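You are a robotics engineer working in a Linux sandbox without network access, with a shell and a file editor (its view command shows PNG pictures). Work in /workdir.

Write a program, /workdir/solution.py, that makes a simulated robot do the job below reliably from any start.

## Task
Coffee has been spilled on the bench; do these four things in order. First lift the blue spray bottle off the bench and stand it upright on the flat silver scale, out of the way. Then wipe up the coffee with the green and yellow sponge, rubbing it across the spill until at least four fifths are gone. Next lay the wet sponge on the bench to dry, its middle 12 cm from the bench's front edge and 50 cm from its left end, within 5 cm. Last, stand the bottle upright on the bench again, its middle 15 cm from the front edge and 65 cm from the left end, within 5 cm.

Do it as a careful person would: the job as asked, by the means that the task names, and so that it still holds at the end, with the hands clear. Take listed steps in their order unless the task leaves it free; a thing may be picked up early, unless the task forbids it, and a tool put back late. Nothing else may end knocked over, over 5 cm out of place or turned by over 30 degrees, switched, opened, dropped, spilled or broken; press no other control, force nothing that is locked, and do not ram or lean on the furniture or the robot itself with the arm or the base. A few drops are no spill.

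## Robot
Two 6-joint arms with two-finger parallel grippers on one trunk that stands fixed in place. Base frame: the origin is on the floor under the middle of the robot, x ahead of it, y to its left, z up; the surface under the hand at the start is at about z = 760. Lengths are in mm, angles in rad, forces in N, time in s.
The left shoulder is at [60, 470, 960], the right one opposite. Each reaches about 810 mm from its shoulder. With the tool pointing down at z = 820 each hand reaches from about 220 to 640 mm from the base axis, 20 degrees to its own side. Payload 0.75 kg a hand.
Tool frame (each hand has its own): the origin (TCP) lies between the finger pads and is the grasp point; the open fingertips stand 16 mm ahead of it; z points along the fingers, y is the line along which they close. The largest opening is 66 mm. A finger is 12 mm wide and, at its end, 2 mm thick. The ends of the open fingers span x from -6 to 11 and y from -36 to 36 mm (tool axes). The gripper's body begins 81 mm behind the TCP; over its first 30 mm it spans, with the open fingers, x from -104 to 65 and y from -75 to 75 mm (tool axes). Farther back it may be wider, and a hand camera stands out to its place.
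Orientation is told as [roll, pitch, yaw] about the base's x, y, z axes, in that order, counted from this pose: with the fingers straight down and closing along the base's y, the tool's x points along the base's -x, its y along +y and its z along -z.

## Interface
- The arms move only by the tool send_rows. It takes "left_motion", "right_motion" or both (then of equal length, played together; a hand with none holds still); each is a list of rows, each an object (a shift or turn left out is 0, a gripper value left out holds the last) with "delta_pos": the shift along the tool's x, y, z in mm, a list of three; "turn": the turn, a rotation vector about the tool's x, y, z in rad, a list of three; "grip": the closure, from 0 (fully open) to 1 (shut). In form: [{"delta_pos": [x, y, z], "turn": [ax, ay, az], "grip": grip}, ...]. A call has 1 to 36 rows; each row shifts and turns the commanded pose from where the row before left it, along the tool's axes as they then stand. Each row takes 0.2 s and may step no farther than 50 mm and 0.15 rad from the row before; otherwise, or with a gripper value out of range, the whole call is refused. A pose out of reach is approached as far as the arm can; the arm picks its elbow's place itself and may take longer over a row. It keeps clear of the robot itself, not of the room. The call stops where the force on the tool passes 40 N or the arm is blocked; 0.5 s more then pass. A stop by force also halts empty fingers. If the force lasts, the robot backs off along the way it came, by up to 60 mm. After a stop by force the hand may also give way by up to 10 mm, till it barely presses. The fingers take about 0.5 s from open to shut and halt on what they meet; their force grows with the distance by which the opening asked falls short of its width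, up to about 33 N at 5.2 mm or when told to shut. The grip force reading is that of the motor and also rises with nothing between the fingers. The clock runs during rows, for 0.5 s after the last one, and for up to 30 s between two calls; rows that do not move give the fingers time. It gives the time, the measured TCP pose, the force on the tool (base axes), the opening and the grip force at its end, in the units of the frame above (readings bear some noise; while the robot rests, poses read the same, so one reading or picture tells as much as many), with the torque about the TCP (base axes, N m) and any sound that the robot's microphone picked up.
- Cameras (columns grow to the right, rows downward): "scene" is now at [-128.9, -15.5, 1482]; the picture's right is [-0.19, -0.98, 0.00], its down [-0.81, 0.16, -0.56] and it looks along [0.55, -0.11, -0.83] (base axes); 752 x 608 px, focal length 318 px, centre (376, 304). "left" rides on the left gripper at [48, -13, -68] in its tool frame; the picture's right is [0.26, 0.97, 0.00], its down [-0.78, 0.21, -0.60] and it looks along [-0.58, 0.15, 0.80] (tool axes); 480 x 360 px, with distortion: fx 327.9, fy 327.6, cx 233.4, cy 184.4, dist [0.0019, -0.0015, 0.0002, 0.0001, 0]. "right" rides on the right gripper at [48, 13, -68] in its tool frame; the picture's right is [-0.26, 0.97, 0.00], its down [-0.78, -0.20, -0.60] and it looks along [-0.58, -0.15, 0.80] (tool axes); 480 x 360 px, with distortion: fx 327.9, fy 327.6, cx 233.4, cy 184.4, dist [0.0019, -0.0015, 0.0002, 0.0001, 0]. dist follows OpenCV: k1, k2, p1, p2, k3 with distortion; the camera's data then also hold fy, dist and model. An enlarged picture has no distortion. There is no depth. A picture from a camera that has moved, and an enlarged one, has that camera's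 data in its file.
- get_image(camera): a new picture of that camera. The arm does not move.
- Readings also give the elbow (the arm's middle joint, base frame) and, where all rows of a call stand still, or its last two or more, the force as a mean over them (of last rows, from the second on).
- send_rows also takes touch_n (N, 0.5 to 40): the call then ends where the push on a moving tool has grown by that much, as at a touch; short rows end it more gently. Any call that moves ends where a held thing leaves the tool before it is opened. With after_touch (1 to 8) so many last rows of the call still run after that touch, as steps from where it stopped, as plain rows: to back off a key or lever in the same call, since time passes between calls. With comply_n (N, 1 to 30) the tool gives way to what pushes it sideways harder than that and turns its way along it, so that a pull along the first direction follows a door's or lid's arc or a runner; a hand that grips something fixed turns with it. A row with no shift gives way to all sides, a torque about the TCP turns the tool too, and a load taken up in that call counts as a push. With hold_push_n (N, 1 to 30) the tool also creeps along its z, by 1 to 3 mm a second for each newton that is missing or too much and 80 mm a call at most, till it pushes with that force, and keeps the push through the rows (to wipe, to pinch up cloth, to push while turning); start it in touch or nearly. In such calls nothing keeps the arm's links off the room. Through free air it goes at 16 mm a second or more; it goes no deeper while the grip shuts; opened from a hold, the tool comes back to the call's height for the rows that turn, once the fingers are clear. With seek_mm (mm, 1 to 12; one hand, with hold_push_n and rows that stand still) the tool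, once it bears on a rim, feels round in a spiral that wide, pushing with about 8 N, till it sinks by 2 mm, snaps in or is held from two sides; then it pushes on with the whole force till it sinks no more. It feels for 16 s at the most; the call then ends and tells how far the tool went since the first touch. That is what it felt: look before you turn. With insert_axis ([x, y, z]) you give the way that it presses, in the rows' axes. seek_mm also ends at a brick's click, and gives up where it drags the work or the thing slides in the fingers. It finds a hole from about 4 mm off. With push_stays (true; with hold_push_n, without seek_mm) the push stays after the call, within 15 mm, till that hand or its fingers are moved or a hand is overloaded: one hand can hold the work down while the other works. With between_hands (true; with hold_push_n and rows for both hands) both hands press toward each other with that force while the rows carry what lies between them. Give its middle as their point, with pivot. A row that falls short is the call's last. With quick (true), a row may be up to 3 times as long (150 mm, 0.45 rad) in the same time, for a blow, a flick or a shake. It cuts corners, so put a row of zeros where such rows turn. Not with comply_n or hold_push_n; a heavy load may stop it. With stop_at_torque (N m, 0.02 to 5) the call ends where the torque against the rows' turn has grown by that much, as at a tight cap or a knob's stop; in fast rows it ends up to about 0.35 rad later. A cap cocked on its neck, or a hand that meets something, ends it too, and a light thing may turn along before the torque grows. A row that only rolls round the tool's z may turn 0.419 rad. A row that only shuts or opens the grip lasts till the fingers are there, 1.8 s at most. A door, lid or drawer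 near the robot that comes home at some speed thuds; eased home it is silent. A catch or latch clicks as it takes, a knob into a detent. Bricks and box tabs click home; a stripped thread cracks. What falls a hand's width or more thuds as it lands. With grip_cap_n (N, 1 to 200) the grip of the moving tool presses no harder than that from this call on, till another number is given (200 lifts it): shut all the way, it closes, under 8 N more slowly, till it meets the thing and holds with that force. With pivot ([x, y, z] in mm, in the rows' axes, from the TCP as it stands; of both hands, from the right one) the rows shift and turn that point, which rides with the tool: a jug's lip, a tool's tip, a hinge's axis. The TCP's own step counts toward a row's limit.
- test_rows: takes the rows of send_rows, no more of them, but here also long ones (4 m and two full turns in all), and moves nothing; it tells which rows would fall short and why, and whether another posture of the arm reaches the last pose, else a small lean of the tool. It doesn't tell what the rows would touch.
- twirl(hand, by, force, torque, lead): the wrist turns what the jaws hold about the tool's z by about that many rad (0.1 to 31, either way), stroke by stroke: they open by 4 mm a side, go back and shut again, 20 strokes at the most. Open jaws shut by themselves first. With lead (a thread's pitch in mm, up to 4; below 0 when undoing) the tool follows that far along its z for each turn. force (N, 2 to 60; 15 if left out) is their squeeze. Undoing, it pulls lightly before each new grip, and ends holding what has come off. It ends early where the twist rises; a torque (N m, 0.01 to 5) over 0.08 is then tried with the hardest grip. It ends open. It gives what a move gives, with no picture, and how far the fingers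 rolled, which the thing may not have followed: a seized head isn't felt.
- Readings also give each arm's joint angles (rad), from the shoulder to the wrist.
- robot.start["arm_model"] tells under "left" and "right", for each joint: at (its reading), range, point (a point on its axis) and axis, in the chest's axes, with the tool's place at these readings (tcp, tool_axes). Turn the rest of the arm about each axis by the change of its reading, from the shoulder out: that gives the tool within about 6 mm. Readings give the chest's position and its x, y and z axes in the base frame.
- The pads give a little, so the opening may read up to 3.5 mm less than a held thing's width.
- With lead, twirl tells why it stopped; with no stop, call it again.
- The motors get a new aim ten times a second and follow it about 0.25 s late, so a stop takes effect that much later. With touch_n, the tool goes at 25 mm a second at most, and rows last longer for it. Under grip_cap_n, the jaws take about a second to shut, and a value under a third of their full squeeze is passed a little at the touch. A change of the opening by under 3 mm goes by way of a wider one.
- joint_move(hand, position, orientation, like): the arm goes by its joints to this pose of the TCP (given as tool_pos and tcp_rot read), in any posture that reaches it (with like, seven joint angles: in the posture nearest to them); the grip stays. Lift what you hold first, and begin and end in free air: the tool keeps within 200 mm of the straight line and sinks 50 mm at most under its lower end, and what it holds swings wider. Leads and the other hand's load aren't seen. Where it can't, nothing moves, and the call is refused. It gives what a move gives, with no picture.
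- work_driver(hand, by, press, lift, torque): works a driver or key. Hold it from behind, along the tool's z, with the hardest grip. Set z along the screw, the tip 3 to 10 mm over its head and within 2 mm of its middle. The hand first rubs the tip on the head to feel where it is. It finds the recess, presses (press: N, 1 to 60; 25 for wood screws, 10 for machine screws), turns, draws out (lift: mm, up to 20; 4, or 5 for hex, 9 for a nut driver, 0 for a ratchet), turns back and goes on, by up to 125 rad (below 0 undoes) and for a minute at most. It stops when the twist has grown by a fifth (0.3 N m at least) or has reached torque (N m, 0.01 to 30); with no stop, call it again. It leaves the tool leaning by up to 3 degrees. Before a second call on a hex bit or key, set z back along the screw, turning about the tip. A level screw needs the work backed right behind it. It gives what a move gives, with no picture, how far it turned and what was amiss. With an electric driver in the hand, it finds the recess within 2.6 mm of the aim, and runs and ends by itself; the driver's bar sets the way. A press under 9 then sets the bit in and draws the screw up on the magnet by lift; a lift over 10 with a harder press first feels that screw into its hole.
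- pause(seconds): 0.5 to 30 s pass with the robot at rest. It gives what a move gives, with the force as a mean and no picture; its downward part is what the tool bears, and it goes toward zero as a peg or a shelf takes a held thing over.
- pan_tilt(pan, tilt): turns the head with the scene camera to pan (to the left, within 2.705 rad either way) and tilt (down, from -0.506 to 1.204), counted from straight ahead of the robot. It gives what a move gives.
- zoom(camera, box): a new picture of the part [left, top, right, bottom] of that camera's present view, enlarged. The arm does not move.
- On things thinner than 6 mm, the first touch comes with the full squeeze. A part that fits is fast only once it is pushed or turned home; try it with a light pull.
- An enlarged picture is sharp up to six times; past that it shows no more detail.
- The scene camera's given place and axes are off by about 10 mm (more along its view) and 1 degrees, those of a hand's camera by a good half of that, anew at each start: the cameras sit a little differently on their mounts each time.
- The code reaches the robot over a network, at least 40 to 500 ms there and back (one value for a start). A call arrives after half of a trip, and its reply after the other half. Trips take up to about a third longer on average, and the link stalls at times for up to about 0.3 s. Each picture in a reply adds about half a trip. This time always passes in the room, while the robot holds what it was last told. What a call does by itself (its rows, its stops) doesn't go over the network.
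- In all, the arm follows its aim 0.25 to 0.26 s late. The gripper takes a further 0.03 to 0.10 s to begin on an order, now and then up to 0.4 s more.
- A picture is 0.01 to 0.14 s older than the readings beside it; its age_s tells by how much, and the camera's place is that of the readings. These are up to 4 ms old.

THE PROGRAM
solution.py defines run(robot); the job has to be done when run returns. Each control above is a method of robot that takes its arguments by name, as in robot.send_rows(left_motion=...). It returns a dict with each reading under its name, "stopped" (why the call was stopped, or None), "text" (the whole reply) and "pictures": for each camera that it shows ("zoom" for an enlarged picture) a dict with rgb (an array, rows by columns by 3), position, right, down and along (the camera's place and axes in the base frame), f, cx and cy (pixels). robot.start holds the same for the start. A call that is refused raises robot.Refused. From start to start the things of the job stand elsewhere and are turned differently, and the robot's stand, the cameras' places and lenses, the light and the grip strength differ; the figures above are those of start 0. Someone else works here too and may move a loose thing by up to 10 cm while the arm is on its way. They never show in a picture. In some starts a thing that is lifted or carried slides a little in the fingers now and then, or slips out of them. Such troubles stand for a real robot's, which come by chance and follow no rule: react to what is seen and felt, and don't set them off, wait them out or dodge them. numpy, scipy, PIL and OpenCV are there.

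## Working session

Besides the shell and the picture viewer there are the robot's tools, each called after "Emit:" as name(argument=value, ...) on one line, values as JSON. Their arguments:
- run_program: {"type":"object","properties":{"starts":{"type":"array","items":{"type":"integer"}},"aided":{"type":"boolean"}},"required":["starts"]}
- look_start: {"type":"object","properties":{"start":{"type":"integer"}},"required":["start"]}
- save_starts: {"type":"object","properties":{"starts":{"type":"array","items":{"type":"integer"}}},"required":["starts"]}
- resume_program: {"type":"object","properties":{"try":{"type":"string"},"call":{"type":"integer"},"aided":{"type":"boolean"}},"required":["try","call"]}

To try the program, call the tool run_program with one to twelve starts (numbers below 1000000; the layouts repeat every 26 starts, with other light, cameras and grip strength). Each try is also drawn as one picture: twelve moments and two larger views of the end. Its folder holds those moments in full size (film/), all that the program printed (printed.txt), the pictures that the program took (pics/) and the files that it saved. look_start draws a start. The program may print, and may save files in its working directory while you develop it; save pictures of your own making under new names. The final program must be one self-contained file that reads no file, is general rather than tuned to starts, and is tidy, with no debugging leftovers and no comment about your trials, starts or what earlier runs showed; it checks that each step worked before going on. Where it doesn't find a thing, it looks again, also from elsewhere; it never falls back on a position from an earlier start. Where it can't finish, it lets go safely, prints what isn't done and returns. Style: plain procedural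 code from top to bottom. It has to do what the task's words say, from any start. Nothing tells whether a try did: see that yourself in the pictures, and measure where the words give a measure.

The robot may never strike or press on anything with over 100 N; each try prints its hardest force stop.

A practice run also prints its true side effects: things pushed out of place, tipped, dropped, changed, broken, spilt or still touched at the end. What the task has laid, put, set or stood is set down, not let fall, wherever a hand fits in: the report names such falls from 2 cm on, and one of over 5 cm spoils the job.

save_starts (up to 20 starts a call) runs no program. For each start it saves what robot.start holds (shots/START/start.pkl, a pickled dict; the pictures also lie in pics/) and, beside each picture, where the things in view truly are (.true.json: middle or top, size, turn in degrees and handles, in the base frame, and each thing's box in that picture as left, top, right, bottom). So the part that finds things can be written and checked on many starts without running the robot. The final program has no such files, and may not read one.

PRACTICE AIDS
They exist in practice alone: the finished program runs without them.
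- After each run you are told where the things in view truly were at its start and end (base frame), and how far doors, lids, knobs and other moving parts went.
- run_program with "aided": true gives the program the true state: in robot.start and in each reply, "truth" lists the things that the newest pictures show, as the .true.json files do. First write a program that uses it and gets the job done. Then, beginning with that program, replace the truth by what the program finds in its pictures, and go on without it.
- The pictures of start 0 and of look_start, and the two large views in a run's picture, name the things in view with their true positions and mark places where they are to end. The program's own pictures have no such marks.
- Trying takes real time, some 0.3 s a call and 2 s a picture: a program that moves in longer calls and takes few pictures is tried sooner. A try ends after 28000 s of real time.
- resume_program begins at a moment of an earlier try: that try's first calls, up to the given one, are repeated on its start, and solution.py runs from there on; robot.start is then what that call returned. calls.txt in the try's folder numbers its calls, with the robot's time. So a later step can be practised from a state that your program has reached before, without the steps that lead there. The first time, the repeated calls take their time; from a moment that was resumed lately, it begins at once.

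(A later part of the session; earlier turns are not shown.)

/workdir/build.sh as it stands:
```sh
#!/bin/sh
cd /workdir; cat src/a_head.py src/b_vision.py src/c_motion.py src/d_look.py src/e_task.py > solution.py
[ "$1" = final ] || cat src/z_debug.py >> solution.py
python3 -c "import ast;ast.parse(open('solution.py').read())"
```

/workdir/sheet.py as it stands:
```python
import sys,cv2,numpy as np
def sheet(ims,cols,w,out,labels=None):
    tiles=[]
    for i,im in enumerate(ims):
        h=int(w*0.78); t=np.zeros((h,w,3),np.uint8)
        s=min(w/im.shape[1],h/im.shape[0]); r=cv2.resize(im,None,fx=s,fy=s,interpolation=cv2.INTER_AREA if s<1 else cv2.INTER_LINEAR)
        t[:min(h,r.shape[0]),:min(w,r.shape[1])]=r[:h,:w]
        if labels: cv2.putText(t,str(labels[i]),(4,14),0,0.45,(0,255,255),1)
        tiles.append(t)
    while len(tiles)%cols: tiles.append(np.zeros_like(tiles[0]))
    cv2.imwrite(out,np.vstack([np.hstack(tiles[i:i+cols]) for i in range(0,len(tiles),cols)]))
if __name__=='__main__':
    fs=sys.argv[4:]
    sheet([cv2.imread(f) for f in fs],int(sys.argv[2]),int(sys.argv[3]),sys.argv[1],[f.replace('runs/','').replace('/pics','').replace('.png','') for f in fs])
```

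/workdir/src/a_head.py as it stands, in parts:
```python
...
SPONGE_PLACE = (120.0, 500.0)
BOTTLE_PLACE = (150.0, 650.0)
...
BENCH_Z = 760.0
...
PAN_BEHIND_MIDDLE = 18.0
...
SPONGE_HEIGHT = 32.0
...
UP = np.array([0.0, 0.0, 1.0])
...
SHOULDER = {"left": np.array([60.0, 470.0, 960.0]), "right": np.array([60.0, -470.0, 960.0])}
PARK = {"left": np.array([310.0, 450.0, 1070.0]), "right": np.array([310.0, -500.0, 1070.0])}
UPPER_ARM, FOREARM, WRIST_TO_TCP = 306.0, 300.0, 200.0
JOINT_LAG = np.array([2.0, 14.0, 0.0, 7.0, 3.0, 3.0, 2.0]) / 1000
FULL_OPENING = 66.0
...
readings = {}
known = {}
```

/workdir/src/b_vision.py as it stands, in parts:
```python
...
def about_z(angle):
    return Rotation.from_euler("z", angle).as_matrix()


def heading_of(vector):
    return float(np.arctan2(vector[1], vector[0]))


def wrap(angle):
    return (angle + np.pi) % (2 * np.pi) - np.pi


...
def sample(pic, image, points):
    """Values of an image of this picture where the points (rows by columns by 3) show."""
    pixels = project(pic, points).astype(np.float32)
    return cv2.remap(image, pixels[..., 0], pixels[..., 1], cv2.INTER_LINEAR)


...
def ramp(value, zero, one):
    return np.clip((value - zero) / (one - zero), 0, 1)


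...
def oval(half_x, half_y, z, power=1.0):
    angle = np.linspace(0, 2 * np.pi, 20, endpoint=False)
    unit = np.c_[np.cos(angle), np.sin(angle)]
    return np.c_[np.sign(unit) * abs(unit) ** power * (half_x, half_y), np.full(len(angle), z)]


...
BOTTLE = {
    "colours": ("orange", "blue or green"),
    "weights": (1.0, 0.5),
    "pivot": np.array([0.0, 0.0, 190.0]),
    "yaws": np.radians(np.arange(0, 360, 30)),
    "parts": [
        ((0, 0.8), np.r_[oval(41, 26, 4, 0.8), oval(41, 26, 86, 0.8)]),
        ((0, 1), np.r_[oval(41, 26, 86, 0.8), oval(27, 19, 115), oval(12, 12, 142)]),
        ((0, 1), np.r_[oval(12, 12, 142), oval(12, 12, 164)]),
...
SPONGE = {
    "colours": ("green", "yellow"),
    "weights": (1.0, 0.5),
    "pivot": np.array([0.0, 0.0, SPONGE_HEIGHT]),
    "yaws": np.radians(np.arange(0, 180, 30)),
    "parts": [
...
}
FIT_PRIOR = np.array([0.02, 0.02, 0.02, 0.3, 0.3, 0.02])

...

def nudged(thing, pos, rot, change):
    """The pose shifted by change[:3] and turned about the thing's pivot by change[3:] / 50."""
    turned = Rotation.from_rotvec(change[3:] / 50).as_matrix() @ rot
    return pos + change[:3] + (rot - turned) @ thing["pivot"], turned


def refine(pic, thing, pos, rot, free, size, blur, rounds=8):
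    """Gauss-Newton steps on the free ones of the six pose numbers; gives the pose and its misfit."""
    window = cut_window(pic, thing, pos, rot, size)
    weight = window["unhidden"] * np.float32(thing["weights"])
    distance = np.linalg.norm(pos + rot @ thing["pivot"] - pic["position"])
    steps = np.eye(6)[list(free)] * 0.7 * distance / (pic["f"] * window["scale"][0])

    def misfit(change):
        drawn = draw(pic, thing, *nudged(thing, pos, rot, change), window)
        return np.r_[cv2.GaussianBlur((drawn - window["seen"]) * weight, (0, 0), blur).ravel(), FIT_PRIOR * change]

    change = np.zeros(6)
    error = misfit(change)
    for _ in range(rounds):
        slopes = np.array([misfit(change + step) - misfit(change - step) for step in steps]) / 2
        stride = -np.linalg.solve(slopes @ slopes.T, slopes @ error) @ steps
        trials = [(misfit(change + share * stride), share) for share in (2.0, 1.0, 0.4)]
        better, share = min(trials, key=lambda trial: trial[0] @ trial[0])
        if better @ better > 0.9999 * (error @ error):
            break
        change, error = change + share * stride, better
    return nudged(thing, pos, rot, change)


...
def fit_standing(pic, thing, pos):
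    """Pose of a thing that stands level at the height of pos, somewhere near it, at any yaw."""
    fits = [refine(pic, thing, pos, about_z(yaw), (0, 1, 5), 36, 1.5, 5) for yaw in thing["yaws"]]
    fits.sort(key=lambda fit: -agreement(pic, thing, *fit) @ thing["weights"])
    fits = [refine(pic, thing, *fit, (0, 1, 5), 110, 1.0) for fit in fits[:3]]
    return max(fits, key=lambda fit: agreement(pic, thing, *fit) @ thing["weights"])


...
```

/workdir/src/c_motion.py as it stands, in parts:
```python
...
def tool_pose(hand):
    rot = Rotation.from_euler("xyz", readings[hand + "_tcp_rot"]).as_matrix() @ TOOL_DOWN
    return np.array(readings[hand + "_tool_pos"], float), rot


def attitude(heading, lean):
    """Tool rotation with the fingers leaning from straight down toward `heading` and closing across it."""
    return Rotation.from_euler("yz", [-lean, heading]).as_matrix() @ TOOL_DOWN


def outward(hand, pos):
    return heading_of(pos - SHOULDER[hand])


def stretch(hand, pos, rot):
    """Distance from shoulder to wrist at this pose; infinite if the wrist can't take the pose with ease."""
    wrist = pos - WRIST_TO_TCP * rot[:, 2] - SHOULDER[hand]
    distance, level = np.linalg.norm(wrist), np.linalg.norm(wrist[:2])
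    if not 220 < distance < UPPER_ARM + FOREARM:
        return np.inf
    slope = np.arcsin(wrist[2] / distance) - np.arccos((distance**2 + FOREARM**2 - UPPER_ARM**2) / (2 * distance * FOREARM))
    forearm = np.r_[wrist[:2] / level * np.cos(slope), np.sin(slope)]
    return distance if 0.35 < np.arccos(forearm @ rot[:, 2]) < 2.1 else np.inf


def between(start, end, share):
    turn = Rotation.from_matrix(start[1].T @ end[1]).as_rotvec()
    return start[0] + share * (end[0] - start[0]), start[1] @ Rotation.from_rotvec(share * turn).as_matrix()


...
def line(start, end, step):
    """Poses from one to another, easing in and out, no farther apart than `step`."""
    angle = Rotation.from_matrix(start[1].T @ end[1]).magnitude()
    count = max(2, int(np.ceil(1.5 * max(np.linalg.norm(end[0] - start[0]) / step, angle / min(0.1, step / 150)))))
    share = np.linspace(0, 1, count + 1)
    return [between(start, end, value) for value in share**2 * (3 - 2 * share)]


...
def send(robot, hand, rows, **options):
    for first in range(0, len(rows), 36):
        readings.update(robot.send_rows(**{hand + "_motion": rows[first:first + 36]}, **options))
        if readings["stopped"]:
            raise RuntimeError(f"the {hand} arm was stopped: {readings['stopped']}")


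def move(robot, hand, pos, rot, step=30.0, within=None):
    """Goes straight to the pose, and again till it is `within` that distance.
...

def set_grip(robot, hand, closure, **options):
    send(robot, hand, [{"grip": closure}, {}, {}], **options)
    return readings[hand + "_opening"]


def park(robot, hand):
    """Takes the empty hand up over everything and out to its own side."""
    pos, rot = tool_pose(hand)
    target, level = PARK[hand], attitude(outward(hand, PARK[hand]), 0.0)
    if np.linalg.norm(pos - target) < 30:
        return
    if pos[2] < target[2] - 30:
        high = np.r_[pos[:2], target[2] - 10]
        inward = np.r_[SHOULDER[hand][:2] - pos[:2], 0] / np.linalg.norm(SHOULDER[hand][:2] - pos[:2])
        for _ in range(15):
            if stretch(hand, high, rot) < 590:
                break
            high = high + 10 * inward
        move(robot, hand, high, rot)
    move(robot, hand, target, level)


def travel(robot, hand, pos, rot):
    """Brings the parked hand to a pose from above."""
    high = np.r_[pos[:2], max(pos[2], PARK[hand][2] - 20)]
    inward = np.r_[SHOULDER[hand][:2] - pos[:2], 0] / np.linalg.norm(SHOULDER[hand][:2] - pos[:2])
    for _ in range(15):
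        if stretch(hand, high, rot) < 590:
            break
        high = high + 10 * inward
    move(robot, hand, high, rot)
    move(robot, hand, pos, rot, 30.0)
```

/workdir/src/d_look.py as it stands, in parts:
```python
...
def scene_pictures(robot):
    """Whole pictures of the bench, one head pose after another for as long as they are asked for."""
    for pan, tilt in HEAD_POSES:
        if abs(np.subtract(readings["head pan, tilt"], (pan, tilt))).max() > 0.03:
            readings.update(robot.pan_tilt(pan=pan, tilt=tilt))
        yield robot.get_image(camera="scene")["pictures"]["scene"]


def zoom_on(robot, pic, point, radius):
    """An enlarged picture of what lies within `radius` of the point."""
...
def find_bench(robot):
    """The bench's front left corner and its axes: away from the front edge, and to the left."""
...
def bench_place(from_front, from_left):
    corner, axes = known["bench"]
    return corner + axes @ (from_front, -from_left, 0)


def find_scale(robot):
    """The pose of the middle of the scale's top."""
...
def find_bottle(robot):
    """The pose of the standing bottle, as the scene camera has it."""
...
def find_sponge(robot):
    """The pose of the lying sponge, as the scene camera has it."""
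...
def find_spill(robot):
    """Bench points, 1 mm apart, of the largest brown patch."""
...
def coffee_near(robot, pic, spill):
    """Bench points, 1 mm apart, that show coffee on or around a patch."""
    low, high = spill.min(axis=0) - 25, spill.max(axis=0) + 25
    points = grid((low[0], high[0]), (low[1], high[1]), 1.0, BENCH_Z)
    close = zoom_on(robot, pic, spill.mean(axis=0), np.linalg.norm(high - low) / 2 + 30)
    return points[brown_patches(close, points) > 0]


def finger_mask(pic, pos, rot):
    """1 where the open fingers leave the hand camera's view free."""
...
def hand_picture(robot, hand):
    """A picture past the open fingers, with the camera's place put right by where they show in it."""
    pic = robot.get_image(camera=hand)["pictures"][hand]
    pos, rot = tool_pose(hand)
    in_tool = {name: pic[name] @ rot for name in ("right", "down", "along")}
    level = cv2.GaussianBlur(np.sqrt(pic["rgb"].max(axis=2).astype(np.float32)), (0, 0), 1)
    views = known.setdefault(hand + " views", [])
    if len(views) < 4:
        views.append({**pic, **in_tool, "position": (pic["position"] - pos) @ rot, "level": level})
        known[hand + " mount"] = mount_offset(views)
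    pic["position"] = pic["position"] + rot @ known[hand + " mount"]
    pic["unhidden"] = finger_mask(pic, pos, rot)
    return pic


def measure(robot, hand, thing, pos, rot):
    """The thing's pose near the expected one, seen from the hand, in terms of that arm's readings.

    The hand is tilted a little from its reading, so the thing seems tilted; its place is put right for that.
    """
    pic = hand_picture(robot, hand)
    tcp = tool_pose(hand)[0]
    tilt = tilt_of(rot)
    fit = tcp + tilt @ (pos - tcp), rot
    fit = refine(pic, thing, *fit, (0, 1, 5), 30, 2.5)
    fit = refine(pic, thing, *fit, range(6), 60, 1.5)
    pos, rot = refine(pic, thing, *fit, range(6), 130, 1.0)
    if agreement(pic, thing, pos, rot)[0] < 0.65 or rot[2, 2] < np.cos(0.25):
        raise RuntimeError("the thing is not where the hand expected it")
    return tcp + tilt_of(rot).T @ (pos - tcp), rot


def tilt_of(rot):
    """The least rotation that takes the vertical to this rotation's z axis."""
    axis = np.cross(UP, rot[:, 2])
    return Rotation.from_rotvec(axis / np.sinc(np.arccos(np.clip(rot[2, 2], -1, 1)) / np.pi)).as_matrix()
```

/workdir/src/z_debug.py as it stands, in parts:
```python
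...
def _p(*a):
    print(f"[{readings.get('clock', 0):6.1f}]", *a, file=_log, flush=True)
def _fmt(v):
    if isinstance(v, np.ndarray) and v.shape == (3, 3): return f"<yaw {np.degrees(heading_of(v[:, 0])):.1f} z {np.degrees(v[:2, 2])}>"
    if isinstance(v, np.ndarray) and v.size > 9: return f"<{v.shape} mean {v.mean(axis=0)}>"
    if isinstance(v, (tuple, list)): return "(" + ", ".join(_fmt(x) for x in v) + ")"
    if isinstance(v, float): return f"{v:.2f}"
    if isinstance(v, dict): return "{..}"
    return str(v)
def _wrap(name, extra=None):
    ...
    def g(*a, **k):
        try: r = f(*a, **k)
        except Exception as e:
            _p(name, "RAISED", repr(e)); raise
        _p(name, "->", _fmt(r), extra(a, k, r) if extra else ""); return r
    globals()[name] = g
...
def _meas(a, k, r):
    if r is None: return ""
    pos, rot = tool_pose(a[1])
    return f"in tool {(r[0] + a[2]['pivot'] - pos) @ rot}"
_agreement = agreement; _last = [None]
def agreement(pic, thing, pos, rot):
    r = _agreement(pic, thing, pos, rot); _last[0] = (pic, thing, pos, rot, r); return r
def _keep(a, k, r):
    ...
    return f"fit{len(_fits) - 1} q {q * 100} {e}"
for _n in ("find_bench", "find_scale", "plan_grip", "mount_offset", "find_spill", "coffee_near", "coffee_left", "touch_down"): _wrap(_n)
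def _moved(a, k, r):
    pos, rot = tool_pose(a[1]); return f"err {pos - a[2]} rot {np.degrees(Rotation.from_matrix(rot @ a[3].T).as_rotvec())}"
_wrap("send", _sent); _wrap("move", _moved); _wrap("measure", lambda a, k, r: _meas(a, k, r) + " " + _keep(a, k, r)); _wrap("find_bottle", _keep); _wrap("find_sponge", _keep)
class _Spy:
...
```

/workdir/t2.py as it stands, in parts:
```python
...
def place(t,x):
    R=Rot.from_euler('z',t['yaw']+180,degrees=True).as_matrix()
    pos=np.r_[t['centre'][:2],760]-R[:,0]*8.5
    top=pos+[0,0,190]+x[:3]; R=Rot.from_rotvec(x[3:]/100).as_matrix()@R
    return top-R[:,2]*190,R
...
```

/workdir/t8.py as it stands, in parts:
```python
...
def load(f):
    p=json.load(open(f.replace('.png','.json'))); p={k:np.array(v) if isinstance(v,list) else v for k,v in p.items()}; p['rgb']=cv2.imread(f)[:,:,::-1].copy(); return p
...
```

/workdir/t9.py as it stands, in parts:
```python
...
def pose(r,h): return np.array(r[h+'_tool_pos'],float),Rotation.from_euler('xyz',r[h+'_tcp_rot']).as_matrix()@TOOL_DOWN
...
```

Emit:
resume_program(try="009_start0", call=40, aided=true)

```text
start 0: the program ran to its end; ended at 77 s after 29 calls; force stops 0; side effects: sponge was laid on the spill, not wiped over it; picture: runs/010_start0/film.png
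truly, at the start (base frame, mm): glass cleaner bottle middle [436.0, -102.0, 872.0], turned 76.0 degrees; flat digital scale pan top [378.0, -300.0, 778.0], turned -90.0 degrees; bench sponge middle [333.0, 193.0, 776.0]; bench front top [410.0, -450.0, 760.0], turned -90.0 degrees; glass cleaner bottle trigger middle [428.0, -132.0, 940.0], turned to -0.0 degrees (shut 0.0, open 20.0); flat digital scale middle [360.0, -300.0, 769.0], turned -90.0 degrees; flat digital scale tare button middle [274.0, -355.0, 779.0], slid to -0.0 (shut 0.0, open 2.0); black hex nut middle [520.0, -183.0, 767.0], turned -70.0 degrees; undersize washer middle [519.0, -222.0, 765.0], turned -90.0 degrees; thin hex bolt middle [516.0, -142.0, 768.0], turned -12.0 degrees; blue goods tray middle [540.0, -180.0, 771.0], turned -90.0 degrees; large washer middle [560.0, -220.0, 765.0], turned -90.0 degrees; long hex bolt middle [560.0, -140.0, 769.0], turned 10.0 degrees; clear lot key middle [625.0, -81.0, 804.0], slid to -0.0 (shut 0.0, open 4.0); pen middle [525.0, 0.0, 765.0], turned -94.0 degrees; grey console cable middle [635.0, -235.0, 765.0]
truly, at the end (base frame, mm): glass cleaner bottle middle [436.0, -102.0, 872.0], turned 76.0 degrees; flat digital scale pan top [378.0, -300.0, 778.0], turned -90.0 degrees; bench sponge middle [338.0, 187.0, 776.0]; bench front top [410.0, -450.0, 760.0], turned -90.0 degrees; ink pad middle [528.0, 210.0, 767.0], turned -90.0 degrees; blue dust cloth middle [350.0, 389.0, 764.0], its own corners [[234.0, 493.0, 764.0], [245.0, 276.0, 763.0], [463.0, 287.0, 767.0], [453.0, 502.0, 765.0]], 100% lying open; pen middle [525.0, 0.0, 765.0], turned -94.0 degrees; ink pad lid middle [602.0, 210.0, 765.0], turned to 182.0 degrees (shut 0.0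, open 182.0); old yellow lot card middle [528.0, 420.0, 760.0], its own corners [[493.0, 485.0, 760.0], [487.0, 358.0, 760.0], [563.0, 354.0, 760.0], [569.0, 481.0, 760.0]], 100% lying open; count key middle [625.0, 81.0, 804.0], slid to -0.0 (shut 0.0, open 4.0); flat digital scale tare button middle [274.0, -355.0, 779.0], slid to -0.0 (shut 0.0, open 2.0); measure key middle [625.0, 27.0, 804.0], slid to -0.0 (shut 0.0, open 4.0); white lot card middle [620.0, 380.0, 760.0], turned -86.0 degrees; add to lot key middle [625.0, -27.0, 804.0], slid to -0.0 (shut 0.0, open 4.0); rig console cord middle [695.0, 221.0, 780.0]; flat digital scale middle [360.0, -300.0, 769.0], turned -90.0 degrees
truly, parts that move: glass cleaner bottle trigger turns from 0 (shut) to 20 (open) degrees: -0 at the start, -0 to -0 on the way, -0 at the end; flat digital scale tare button slides from 0 (shut) to 2 (open) mm: -0 at the start, -0 to -0 on the way, -0 at the end; clear lot key slides from 0 (shut) to 4 (open) mm: -0 at the start, -0 to -0 on the way, -0 at the end; ink pad lid turns from 0 (shut) to 182 (open) degrees: 182 at the start, 182 to 182 on the way, 182 at the end; count key slides from 0 (shut) to 4 (open) mm: -0 at the start, -0 to -0 on the way, -0 at the end; measure key slides from 0 (shut) to 4 (open) mm: -0 at the start, -0 to -0 on the way, -0 at the end; main switch turns from -22 (shut) to 22 (open) degrees: 22 at the start, 22 to 22 on the way, 22 at the end; add to lot key slides from 0 (shut) to 4 (open) mm: -0 at the start, -0 to -0 on the way, -0 at the end
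```

```bash
cd /workdir; cut -c1-250 runs/010_start0/log.txt; cd runs/010_start0; python3 ../../sheet.py ../../pics/a.png 6 320 snap*
```

```text
[  45.8] {} 1 {} None 65.9 0.0 [335.9, 190.7, 786.5] [-6.1, 6.1, 5.1]
[  47.5] {'grip': 1.0} 1 {'grip_cap_n': 4} None 57.6 2.6 [336.1, 190.3, 786.4] [-9.0, 8.8, 4.1]
[  48.6] {} 2 {} None 57.6 2.5 [336.3, 190.1, 786.5] [-8.4, 9.0, 5.1]
[  49.7] {} 2 {} None 57.6 2.5 [336.5, 189.9, 786.5] [-7.3, 8.3, 4.0]
[  50.8] {} 2 {} None 57.6 2.2 [336.8, 189.6, 786.5] [-3.4, 4.5, 3.5]
[  50.8] SNAP 4 {'name': 'bench sponge', 'centre': [336.0, 189.0, 776.0], 'corners': [[390.0, 187.0, 789.0], [318.0, 240.0, 789.0], [282.0, 192.0, 789.0], [354.0, 138.0, 789.0]], 'top_z': 792.0}
[  52.5] {'delta_pos': [0, 0, -10]} 4 {} None 57.6 2.9 [330.8, 195.6, 812.6] [-0.1, 0.8, -10.4]
[  52.5] SNAP 4up {'name': 'bench sponge', 'centre': [330.0, 196.0, 803.0], 'corners': [[385.0, 193.0, 814.0], [312.0, 247.0, 792.0], [276.0, 199.0, 791.0], [349.0, 145.0, 814.0]], 'top_z': 820.0}
[  54.3] {'delta_pos': [0, 0, 10]} 4 {} None 57.6 2.2 [338.5, 188.2, 791.5] [1.2, -0.3, 5.7]
[  55.4] {'grip': 0.0} 1 {} None 65.5 0.1 [338.3, 188.5, 790.0] [1.8, -0.5, 4.8]
[  57.9] {'grip': 1.0} 1 {'grip_cap_n': 8} None 47.7 4.6 [337.6, 188.9, 789.2] [2.3, -1.8, 5.3]
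[  59.0] {} 2 {} None 47.7 5.0 [337.5, 188.9, 789.1] [2.7, -1.1, 5.0]
[  60.0] {} 2 {} None 47.7 5.5 [337.4, 189.0, 789.0] [2.5, -0.7, 5.2]
[  61.1] {} 2 {} None 47.7 4.5 [337.4, 189.0, 788.9] [1.5, -0.6, 4.8]
[  61.1] SNAP 8 {'name': 'bench sponge', 'centre': [338.0, 188.0, 776.0], 'corners': [[391.0, 187.0, 763.0], [320.0, 239.0, 763.0], [284.0, 190.0, 763.0], [355.0, 137.0, 763.0]], 'top_z': 792.0}
[  63.4] {'delta_pos': [0, 0, -10]} 4 {} None 44.6 4.7 [333.0, 193.9, 813.7] [-1.2, 1.0, -9.7]
[  63.4] SNAP 8up {'name': 'bench sponge', 'centre': [333.0, 194.0, 798.0], 'corners': [[387.0, 191.0, 809.0], [316.0, 245.0, 788.0], [279.0, 195.0, 787.0], [351.0, 143.0, 808.0]], 'top_z': 816.0}
[  65.1] {'delta_pos': [0, 0, 10]} 4 {} None 44.6 5.8 [339.5, 187.5, 790.7] [2.0, -1.2, 7.4]
[  66.2] {'grip': 0.0} 1 {} None 65.7 0.1 [338.6, 187.3, 789.2] [0.6, -2.0, 6.2]
[  69.4] {'grip': 1.0} 1 {'grip_cap_n': 14} None 34.4 8.2 [338.3, 187.8, 788.4] [0.3, 0.0, 4.6]
[  70.7] {} 2 {} None 30.2 9.8 [338.4, 187.9, 788.4] [-0.3, -1.0, 5.9]
[  71.8] {} 2 {} None 28.5 11.5 [338.3, 187.8, 788.4] [0.9, -1.5, 5.2]
[  72.9] {} 2 {} None 28.5 11.1 [338.3, 187.8, 788.4] [0.8, -1.9, 6.0]
[  72.9] SNAP 14 {'name': 'bench sponge', 'centre': [339.0, 186.0, 776.0], 'corners': [[391.0, 187.0, 764.0], [325.0, 236.0, 764.0], [287.0, 186.0, 764.0], [354.0, 136.0, 764.0]], 'top_z': 793.0}
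[  74.6] {'delta_pos': [0, 0, -10]} 4 {} None 26.4 11.2 [331.8, 194.2, 813.0] [6.4, -3.5, -8.1]
[  74.6] SNAP 14up {'name': 'bench sponge', 'centre': [332.0, 194.0, 797.0], 'corners': [[384.0, 196.0, 783.0], [319.0, 244.0, 788.0], [281.0, 191.0, 788.0], [350.0, 144.0, 808.0]], 'top_z': 817.0}
[  76.3] {'delta_pos': [0, 0, 10]} 4 {} None 26.0 11.9 [338.3, 187.9, 792.8] [1.9, -1.0, 8.5]
[  77.4] {'grip': 0.0} 1 {} None 65.9 0.2 [337.5, 188.2, 790.6] [0.0, -0.7, 4.6]
```

View /workdir/pics/a.png

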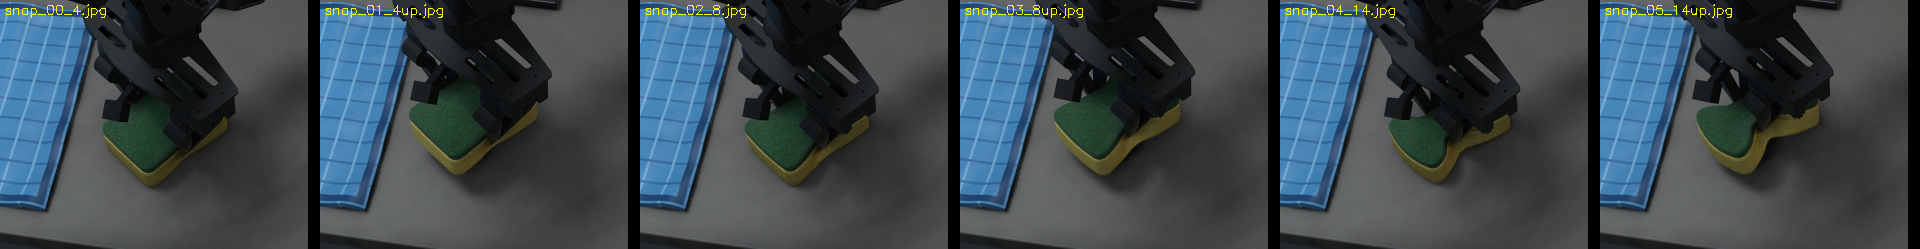

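```bash
cd /workdir && ls runs/00[1-7]*/pics/*zoom.png runs/00[1-7]*/pics/0[1-9]*_{right,left}.png 2>/dev/null | wc -l; python3 sheet.py pics/a.png 8 240 $(ls runs/00[1-7]*/pics/*zoom.png runs/00[1-7]*/pics/0[1-9]*_{right,left}.png | head -48)
```

```text
17ls: cannot access 'runs/00[1-7]*/pics/0[1-9]*_left.png': No such file or directory
```

View /workdir/pics/a.png

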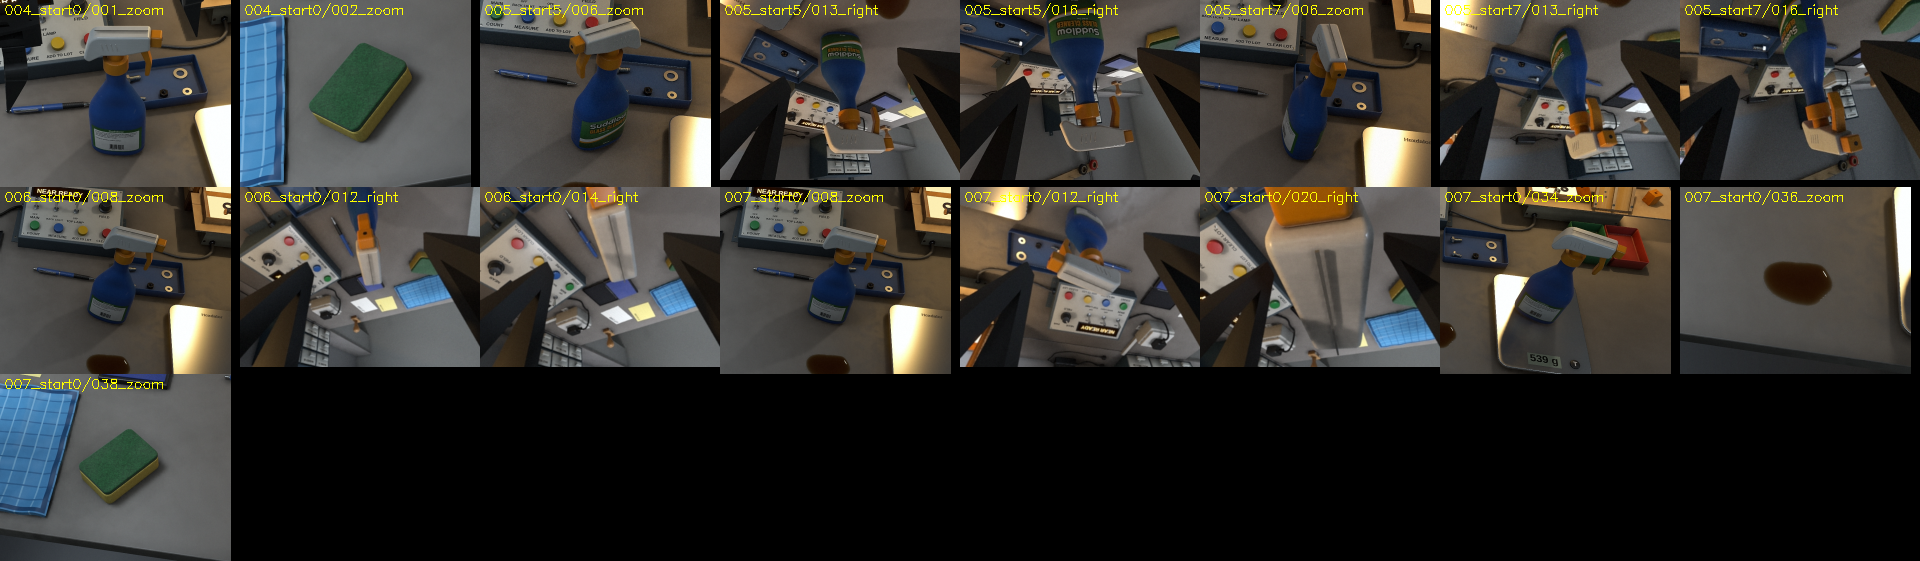

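```bash
cd /workdir && cat > t11.py <<'E'
from t8 import *
ims=[]
for f,xy in(('runs/004_start0/pics/001_zoom.png',(436,-100)),('runs/007_start0/pics/008_zoom.png',(436,-100)),('runs/005_start5/pics/006_zoom.png',(420,0))):
    p=load(f); pos,rot=fit_standing(p,BOTTLE,np.array([*xy,760.])); print(pos,np.degrees(heading_of(rot[:,0])))
    side=np.sign(((p['position']-pos)@rot)[1]); print(side)
    x,z=np.meshgrid(np.arange(-41,41,.25),np.arange(100,0,-.25)); y=side*26*(1-abs(x/41)**2.5)**.4
    im=sample(p,p['rgb'],np.dstack([x,y,z])@rot.T+pos)[:,:,::-1].copy(); im=np.uint8(np.clip(im*2.,0,255))
    for k in range(0,400,40): cv2.line(im,(0,k),(8,k),(0,255,255))
    for k in range(4,328,40): cv2.line(im,(k,0),(k,8),(0,255,255))
    ims.append(im)
cv2.imwrite('pics/a.png',np.hstack(ims))
E
python3 t11.py
```

```text
[ 436.4 -102.5  760. ] -102.95897053032867
-1.0
[ 436.9 -103.2  760. ] -102.94252285315434
-1.0
[435.2 -11.  760. ] 123.15284829234288
1.0
```

View /workdir/pics/a.png

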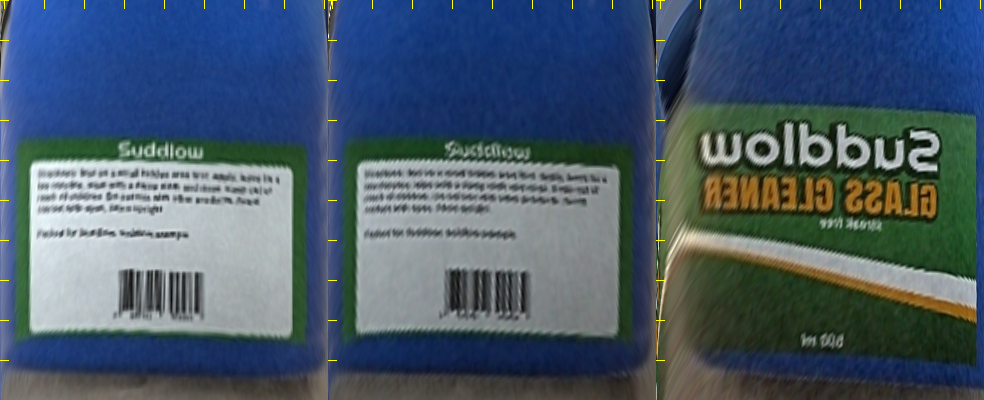

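```bash
cd /workdir && python3 - <<'E'
s=open('src/b_vision.py').read()
s=s.replace('''        ((0, 0.8), np.r_[oval(41, 26, 4, 0.8), oval(41, 26, 86, 0.8)]),
''','''        ((0, 1), np.r_[oval(41, 26, 4, 0.8), oval(41, 26, 15, 0.8)]),
        ((0, 0.85), np.r_[oval(41, 26, 15, 0.8), oval(41, 26, 57, 0.8)]),
        ((0, 0), np.r_[oval(41, 27, 15, 0.8)[12:19], oval(41, 27, 57, 0.8)[12:19]]),
        ((0, 0.95), np.r_[oval(41, 26, 57, 0.8), oval(41, 26, 86, 0.8)]),
''')
s=s.replace('FIT_PRIOR = np.array([0.02, 0.02, 0.02, 0.3, 0.3, 0.02])','FIT_PRIOR = np.array([0.02, 0.02, 0.4, 0.3, 0.3, 0.02])')
s=s.replace('''    "pivot": np.array([0.0, 0.0, 190.0]),
''','').replace('''    "pivot": np.array([0.0, 0.0, SPONGE_HEIGHT]),
''','')
s=s.replace('''def nudged(thing, pos, rot, change):
    """The pose shifted by change[:3] and turned about the thing's pivot by change[3:] / 50."""
    turned = Rotation.from_rotvec(change[3:] / 50).as_matrix() @ rot
    return pos + change[:3] + (rot - turned) @ thing["pivot"], turned
''','''def nudged(pos, rot, change, pivot):
    """The pose shifted by change[:3], turned about its z by change[5] / 50 and tilted about the pivot by change[3:5] / 50."""
    tilt = Rotation.from_rotvec(np.r_[change[3:5] / 50, 0]).as_matrix()
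    return pivot + tilt @ (pos + change[:3] - pivot), tilt @ rot @ about_z(change[5] / 50)
''')
s=s.replace('''    distance = np.linalg.norm(pos + rot @ thing["pivot"] - pic["position"])
''','''    pivot = pic.get("tcp", pos)
    distance = np.linalg.norm(pos - pic["position"])
''')
s=s.replace("nudged(thing, pos, rot, change)","nudged(pos, rot, change, pivot)").replace("; gives the pose and its misfit.","; gives the pose.")
open('src/b_vision.py','w').write(s)

s=open('src/d_look.py').read()
s=s.replace('''    pic["unhidden"] = finger_mask(pic, pos, rot)
''','''    pic["unhidden"] = finger_mask(pic, pos, rot)
    pic["tcp"] = pos
''')
a=s.index('def measure'); b=s.index('def tilt_of')
s=s[:a]+'''def measure(robot, hand, thing, pos, rot, free=range(6)):
    """The thing's pose near the expected one, seen from the hand, in terms of that arm's readings.

    The hand is tilted a little from its reading, so the thing seems tilted; its place is put right for that.
    """
    pic = hand_picture(robot, hand)
    fit = pic["tcp"] + tilt_of(rot) @ (pos - pic["tcp"]), rot
    fit = refine(pic, thing, *fit, (0, 1), 24, 2.5)
    fit = refine(pic, thing, *fit, [number for number in free if number != 2], 60, 1.5)
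    found, rot = refine(pic, thing, *fit, free, 130, 1.0)
    shown = agreement(pic, thing, found, rot)
    found = pic["tcp"] + tilt_of(rot).T @ (found - pic["tcp"])
    if shown[0] < 0.6 or rot[2, 2] < np.cos(0.2) or np.linalg.norm(found - pos) > 50:
        raise RuntimeError("the thing is not where the hand expected it")
    return found, rot


'''+s[b:]
open('src/d_look.py','w').write(s)

s=open('src/c_motion.py').read()
a=s.index('def stretch'); b=s.index('def between')
s=s[:a]+'''def strain(hand, pos, rot):
    """How awkward the pose is for the arm: it grows as elbow or wrist straighten, and is infinite out of reach."""
    wrist = pos - WRIST_TO_TCP * rot[:, 2] - SHOULDER[hand]
    distance, level = np.linalg.norm(wrist), np.linalg.norm(wrist[:2])
    if not 170 < distance < UPPER_ARM + FOREARM - 8:
        return np.inf
    slope = np.arcsin(wrist[2] / distance) - np.arccos((distance**2 + FOREARM**2 - UPPER_ARM**2) / (2 * distance * FOREARM))
    bend = np.arccos(np.r_[wrist[:2] / level * np.cos(slope), np.sin(slope)] @ rot[:, 2])
    return (max(distance - 545, 0) / 45) ** 2 + (max(0.4 - bend, 0) / 0.25) ** 2 if bend < 2.1 else np.inf


'''+s[b:]
a=s.index('def set_grip')
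s=s[:a]+'''def set_grip(robot, hand, closure, **options):
    send(robot, hand, [{"grip": closure}, {}], **options)
    return readings[hand + "_opening"]


def overhead(hand, pos, rot):
    """The place over pos at travelling height, drawn in toward the shoulder as far as the arm needs."""
    high = np.r_[pos[:2], max(pos[2], TRAVEL_Z)]
    inward = about_z(outward(hand, pos)) @ (-10, 0, 0)
    return min((high + count * inward for count in range(16)), key=lambda place: max(strain(hand, place, rot), 0.7))


def park(robot, hand):
    """Takes the empty hand up over everything and out to its own side."""
    pos, rot = tool_pose(hand)
    if np.linalg.norm(pos - PARK[hand]) > 30:
        if pos[2] < TRAVEL_Z - 15:
            move(robot, hand, overhead(hand, pos, rot), rot)
        move(robot, hand, PARK[hand], attitude(outward(hand, PARK[hand]), 0.0))


def travel(robot, hand, pos, rot):
    """Brings the parked hand to a pose from above."""
    if pos[2] < TRAVEL_Z - 40:
        move(robot, hand, overhead(hand, pos, rot), rot)
    move(robot, hand, pos, rot)


def lower_till_borne(robot, hand, depth):
    """Lowers the hand by short steps till it lags behind them because what it holds bears on something."""
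    (x, y, _), rot = tool_pose(hand)
    lags = 0
    for _ in range(int(depth / 5)):
        height = tool_pose(hand)[0][2]
        move(robot, hand, np.array([x, y, height - 5]), rot)
        lags = lags + 1 if height - tool_pose(hand)[0][2] < 2.2 else 0
        if lags == 2:
            return
    raise RuntimeError("nothing was felt under the hand")


def release(robot, hand):
    """Opens the fingers and draws them back along their length and upward."""
    set_grip(robot, hand, 0.0)
    pos, rot = tool_pose(hand)
    move(robot, hand, pos - rot @ (0, 0, 80 + 30 * rot[2, 2]) + 12 * UP, rot, 20.0)
'''
open('src/c_motion.py','w').write(s)
h=open('src/a_head.py').read()
h=h.replace("UPPER_ARM, FOREARM","TRAVEL_Z = 1050.0\nUPPER_ARM, FOREARM")
open('src/a_head.py','w').write(h)
d=open('src/z_debug.py').read()
d=d.replace("(r[0] + a[2]['pivot'] - pos)","(r[0] + (208 if a[2] is BOTTLE else 32) * UP - pos)")
d=d.replace('''        except Exception as e:
            _p(name, "RAISED", repr(e)); raise''','''        except Exception as e:
            _p(name, "RAISED", repr(e), _keep(a, k, None) if name in ("measure", "find_bottle", "find_sponge") and _last[0] else ""); raise''')
d=d.replace('_wrap("send", _sent); _wrap("move", _moved);','_wrap("set_grip", lambda a, k, r: f"{tool_pose(a[1])[0]} {readings[a[1] + \'_finger_force\']}"); _wrap("move", _moved);')
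d=d.replace('''return f"err {pos - a[2]} rot {np.degrees(Rotation.from_matrix(rot @ a[3].T).as_rotvec())}"''','''return f"{a[1][0]} at {pos} err {pos - a[2]} rot {np.degrees(Rotation.from_matrix(rot @ a[3].T).magnitude()):.1f} F {np.round(readings[a[1] + '_wrist_force'])} op {readings[a[1] + '_opening']}"''')
d=d.replace('''_p(name, "->", _fmt(r),''','''_p(name, "" if r is None else "-> " + _fmt(r),''')
d=d.replace('''"touch_down"): _wrap(_n)''','''"lower_till_borne", "wipe_once"): _wrap(_n)''')
open('src/z_debug.py','w').write(d)
E
cat > src/e_task.py <<'E'
# ---------------------------------------------------------------- planning a grip

def plan_grip(pos, rot, grip, leans, destinations, rise):
    """Hand, turn (0 or pi) and lean for a grip across the thing's y axis, and the tool's heading at its destinations.

    Takes the least lean that leaves the arm at ease all the way.
    """
    best = (np.inf, None)
    for hand, flip, lean in itertools.product(SHOULDER, (0.0, np.pi), leans):
        heading = heading_of(rot[:, 0]) + flip
        start = pos + rot @ grip + rise * UP, attitude(heading, lean)
        if abs(wrap(heading - outward(hand, pos))) > np.radians(110) or lean + strain(hand, *start) > best[0]:
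            continue
        for aside in np.radians(np.arange(-90, 91, 15)):
            final = outward(hand, destinations[0]) + aside
            ends = [(np.r_[place[:2], start[0][2]], attitude(final, lean)) for place in destinations]
            worst = max(strain(hand, *between(start, end, share)) for end in ends for share in np.linspace(0, 1, 5))
            cost = lean + worst + 0.12 * abs(wrap(final - heading)) + 0.03 * abs(aside)
            if cost < best[0]:
                best = (cost, (hand, flip, lean, final))
    if best[1] is None:
        raise RuntimeError("neither arm reaches")
    return best[1]


def grip_pose(pos, rot, grip, flip, lean):
    """The tool's pose when it holds the thing."""
    return pos + tilt_of(rot).T @ rot @ grip, rot @ attitude(flip, lean)


def let_go(robot):
    """Sets down whatever a hand holds, opens it and parks it."""
    for hand in SHOULDER:
        if np.linalg.norm(tool_pose(hand)[0] - PARK[hand]) > 30:
            if 8 < readings[hand + "_opening"] < FULL_OPENING - 3 and readings[hand + "_finger_force"] > 1:
                lower_till_borne(robot, hand, 80)
            release(robot, hand)
            park(robot, hand)


# ---------------------------------------------------------------- the bottle

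BOTTLE_GRIP = np.array([1.0, 0.0, 208.0])
CARRY_HEIGHT = 42.0


def bottle_viewpoint(hand, pos, rot, grip_heading):
    """A tool pose, short of the bottle and over its top, from which the hand camera sees it at a slant."""
    best = (np.inf, None)
    for aside in np.radians(np.arange(-90, 91, 10)):
        heading = outward(hand, pos) + aside
        view = pos + about_z(heading) @ (-150, 0, 262), attitude(heading, np.radians(18))
        end_on = ramp(abs(np.cos(heading - heading_of(rot[:, 0]))), 0.7, 1.0)
        cost = strain(hand, *view) + end_on + 0.3 * abs(aside) + 0.2 * abs(wrap(heading - grip_heading))
        if cost < best[0]:
            best = (cost, view)
    if best[1] is None:
        raise RuntimeError("the hand can't get a view of the bottle")
    return best[1]


def carry_bottle(robot, seen, place):
    """Takes the bottle by the flat sides of its head and stands it on the place (both as the scene camera has them)."""
    rise = BENCH_Z + CARRY_HEIGHT - seen[0][2]
    hand, flip, lean, final = plan_grip(*seen, BOTTLE_GRIP, np.radians(np.arange(0, 76, 7.5)), [place], rise)
    travel(robot, hand, *bottle_viewpoint(hand, *seen, heading_of(seen[1][:, 0]) + flip))
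    pos, rot = measure(robot, hand, BOTTLE, *seen)
    tcp, tool = grip_pose(pos, rot, BOTTLE_GRIP, flip, lean)
    move(robot, hand, tcp - tool @ (0, 0, 55 + 45 * np.sin(lean)) + 10 * UP, tool, 25.0)
    try: measure(robot, hand, BOTTLE, pos, rot, (0, 1))
    except RuntimeError: pass
    move(robot, hand, tcp, tool, 15.0, 3.0)
    hand_picture(robot, hand)
    if not 15 < set_grip(robot, hand, 1.0, grip_cap_n=200) < 36:
        raise RuntimeError("the fingers missed the bottle's head")
    robot.get_image(camera=hand)

    held, tool = tool_pose(hand)
    shift = place - seen[0]
    move(robot, hand, held + rise * UP, tool, 10.0, 4.0)
    tool = about_z(wrap(final - heading_of(rot[:, 0]) - flip)) @ tool
    move(robot, hand, held + np.r_[shift[:2], rise], tool, 20.0)
    robot.get_image(camera="scene")
    move(robot, hand, held + shift + 7 * UP, tool, 8.0)
    lower_till_borne(robot, hand, 45)
    release(robot, hand)
    park(robot, hand)


def pan_middle():
    middle, rot = known["scale"]
    return middle + PAN_BEHIND_MIDDLE * rot[:, 0]


# ---------------------------------------------------------------- the sponge

SPONGE_GRIP = np.array([0.0, 0.0, 27.0])


def take_sponge(robot, seen, destinations):
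    """Grips the sponge across its width; gives the hand, the TCP's offset from the sponge and the rotation to work with."""
    hand, flip, lean, final = plan_grip(*seen, SPONGE_GRIP, np.radians(np.arange(0, 41, 4)), destinations, 20)
    pos, rot = seen
    tcp, tool = grip_pose(pos, rot, SPONGE_GRIP, flip, lean)
    travel(robot, hand, tcp - tool @ (-35, 0, 110), tool)
    for height in (45, 27, 27, 27, 27):
        pos, rot = measure(robot, hand, SPONGE, pos, rot)
        tcp, tool = grip_pose(pos, rot, SPONGE_GRIP, flip, lean)
        off = (tcp + height * UP - tool_pose(hand)[0]) @ tool
        if abs(off[1]) < 0.7 and np.linalg.norm(off) < 5:
            break
        move(robot, hand, tcp + height * UP, tool, 15.0)
    move(robot, hand, tcp, tool, 8.0)
    measure(robot, hand, SPONGE, pos, rot, (0, 1, 5))
    if not 30 < set_grip(robot, hand, 1.0, grip_cap_n=8) < 62:
        raise RuntimeError("the fingers missed the sponge")
    robot.get_image(camera=hand)
    held, tool = tool_pose(hand)
    move(robot, hand, held + 28 * UP, tool, 12.0)
    return hand, held - seen[0], about_z(wrap(final - heading_of(rot[:, 0]) - flip)) @ tool


def run(robot):
    readings.update(robot.start)
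    known["arms"] = robot.start["arm_model"]
    for hand in SHOULDER:
        park(robot, hand)
    known["bench"] = find_bench(robot)
    known["scale"] = find_scale(robot)
    carry_bottle(robot, find_bottle(robot), pan_middle())
    find_bottle(robot)
    spill = find_spill(robot)
    middle = spill.mean(axis=0)
    print("spill", middle, len(spill))
    ends = [middle + (dx, 0, 0) for dx in (0, -45, 45)]
    goal = bench_place(*SPONGE_PLACE)
    hand, offset, tool = take_sponge(robot, find_sponge(robot), ends + [goal])
    pic = next(scene_pictures(robot))
    for press in (3, 6, 9):
        move(robot, hand, ends[2] + offset + 28 * UP, tool, 25.0)
        for z in (8, 4, 0, -3, -6, -9):
            if z >= -press:
                move(robot, hand, ends[2] + offset + z * UP, tool, 8.0)
        for end in (1, 2):
            move(robot, hand, ends[end] + offset - press * UP, tool, 15.0)
            zoom_on(robot, pic, middle, 130)
        robot.get_image(camera=hand)
        move(robot, hand, tool_pose(hand)[0] + 28 * UP, tool, 12.0)
        move(robot, hand, goal + offset + (0, 40, 28), tool, 25.0)
        left = len(coffee_near(robot, pic, spill))
        print(left)
        if left < 100: break
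    move(robot, hand, goal + offset + 28 * UP, tool, 25.0)
    move(robot, hand, goal + offset, tool, 8.0)
    release(robot, hand)
    park(robot, hand)
    find_sponge(robot)
    carry_bottle(robot, find_bottle(robot), bench_place(*BOTTLE_PLACE))
    find_bottle(robot)
E
./build.sh; cat > t12.py <<'E'
import json,time
exec(''.join(open(f'src/{n}.py').read() for n in('a_head','b_vision','c_motion','d_look','e_task')))
np.set_printoptions(precision=1,suppress=True,linewidth=170)
for n in range(26):
    th={t['name']:t for t in json.load(open(f'shots/{n}/pics/000_scene.true.json'))['things']}
    b=th['glass cleaner bottle']; sp=th['bench sponge']; off=np.array(th['flat digital scale']['centre'])-(360,-300,769)
    c=np.array(sp['corners'])[:,:2]; d=max([c[(i+1)%4]-c[i] for i in range(4)],key=lambda v:v@v)
    R=about_z(np.radians(b['yaw']+180)); P=np.r_[b['centre'][:2],760]-8.5*R[:,0]; t=time.time()
    f=lambda r:f'{r[0][0]} flip{int(r[1]>1)} lean{np.degrees(r[2]):3.0f} fin{np.degrees(r[3]):4.0f}'
    L=np.radians(np.arange(0,76,7.5))
    r=plan_grip(P,R,BOTTLE_GRIP,L,[off+(378,-300,778)],42); R2=about_z(r[3]-r[1])
    r2=plan_grip(off+(378,-300,778),R2,BOTTLE_GRIP,L,[off+(370,-100,760)],24)
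    m=off+(310,-100,760)
    r3=plan_grip(np.r_[sp['centre'][:2],760],about_z(heading_of(d)),SPONGE_GRIP,np.radians(np.arange(0,41,4)),[m,m+(45,0,0),m-(45,0,0),off+(340,50,760)],20)
    print(n,off[:2],f(r),'|',f(r2),'|',f(r3),f'{time.time()-t:.1f}s')
E
python3 t12.py
```

```text
0 [0. 0.] r flip1 lean 15 fin  73 | r flip1 lean  0 fin  65 | l flip1 lean 20 fin -66 0.3s
1 [0. 0.] r flip0 lean 22 fin 118 | r flip0 lean  0 fin 110 | l flip0 lean 28 fin -81 0.8s
2 [  0. 200.] l flip1 lean 45 fin -61 | l flip1 lean 45 fin -65 | l flip1 lean  0 fin   4 0.2s
3 [  0. 100.] r flip0 lean 38 fin 100 | r flip0 lean 22 fin  87 | l flip0 lean  4 fin -32 0.3s
4 [  0. 100.] r flip0 lean 30 fin  10 | r flip0 lean 22 fin  27 | l flip1 lean  0 fin  28 0.3s
5 [  0. 100.] r flip0 lean 68 fin 115 | r flip0 lean 22 fin  87 | l flip0 lean  0 fin-122 0.3s
6 [0. 0.] r flip0 lean  7 fin 103 | r flip0 lean  0 fin  95 | l flip0 lean 28 fin -81 0.7s
7 [0. 0.] r flip1 lean  7 fin  13 | r flip1 lean  0 fin  20 | r flip1 lean 32 fin  26 0.9s
8 [0. 0.] r flip0 lean  0 fin 118 | r flip0 lean  0 fin 110 | l flip1 lean 28 fin -81 0.4s
9 [  0. 100.] r flip1 lean 38 fin  -5 | r flip1 lean 22 fin  27 | l flip1 lean  4 fin -47 0.3s
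10 [ 50. 150.] l flip1 lean 68 fin -44 | r flip0 lean 38 fin  55 | l flip1 lean  0 fin  36 0.3s
11 [  0. 100.] r flip0 lean 45 fin 100 | r flip0 lean 22 fin  87 | l flip1 lean  0 fin  13 0.3s
12 [0. 0.] r flip1 lean  0 fin  88 | r flip1 lean  0 fin  80 | r flip1 lean 36 fin  26 0.7s
13 [  0. 150.] l flip1 lean 60 fin -78 | r flip0 lean 30 fin  59 | l flip0 lean  0 fin-134 0.2s
14 [ 0. 50.] r flip0 lean  7 fin  80 | r flip0 lean  7 fin  69 | l flip1 lean 16 fin -34 0.4s
15 [ 50. 150.] r flip1 lean 53 fin  71 | r flip1 lean 38 fin  55 | l flip1 lean  0 fin -39 0.2s
16 [  0. 100.] r flip0 lean 30 fin  85 | r flip0 lean 22 fin  87 | l flip0 lean  0 fin-107 0.3s
17 [0. 0.] r flip0 lean  0 fin  88 | r flip0 lean  0 fin  80 | l flip0 lean 28 fin -36 0.5s
18 [ 50. 150.] r flip0 lean 68 fin  86 | r flip0 lean 38 fin  55 | l flip1 lean  0 fin -84 0.2s
19 [ 50. 150.] r flip1 lean 45 fin  26 | r flip1 lean 38 fin  55 | l flip0 lean  0 fin-144 0.5s
20 [  0. 100.] r flip1 lean 22 fin  85 | r flip1 lean 22 fin  87 | l flip0 lean  0 fin-152 0.4s
21 [  0. 100.] r flip1 lean 30 fin  70 | r flip1 lean 22 fin  72 | l flip1 lean  0 fin  13 0.3s
22 [ 0. 50.] r flip0 lean 22 fin 110 | r flip0 lean  7 fin  69 | l flip1 lean 16 fin -79 0.6s
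23 [  0. 100.] r flip0 lean 68 fin 115 | r flip0 lean 22 fin  87 | l flip1 lean  4 fin -62 0.4s
24 [  0. 100.] r flip0 lean 30 fin  85 | r flip0 lean 22 fin  87 | l flip0 lean  0 fin-122 0.5s
25 [  0. 150.] r flip1 lean 45 fin  75 | r flip1 lean 30 fin  59 | l flip1 lean  0 fin  16 0.2s
```

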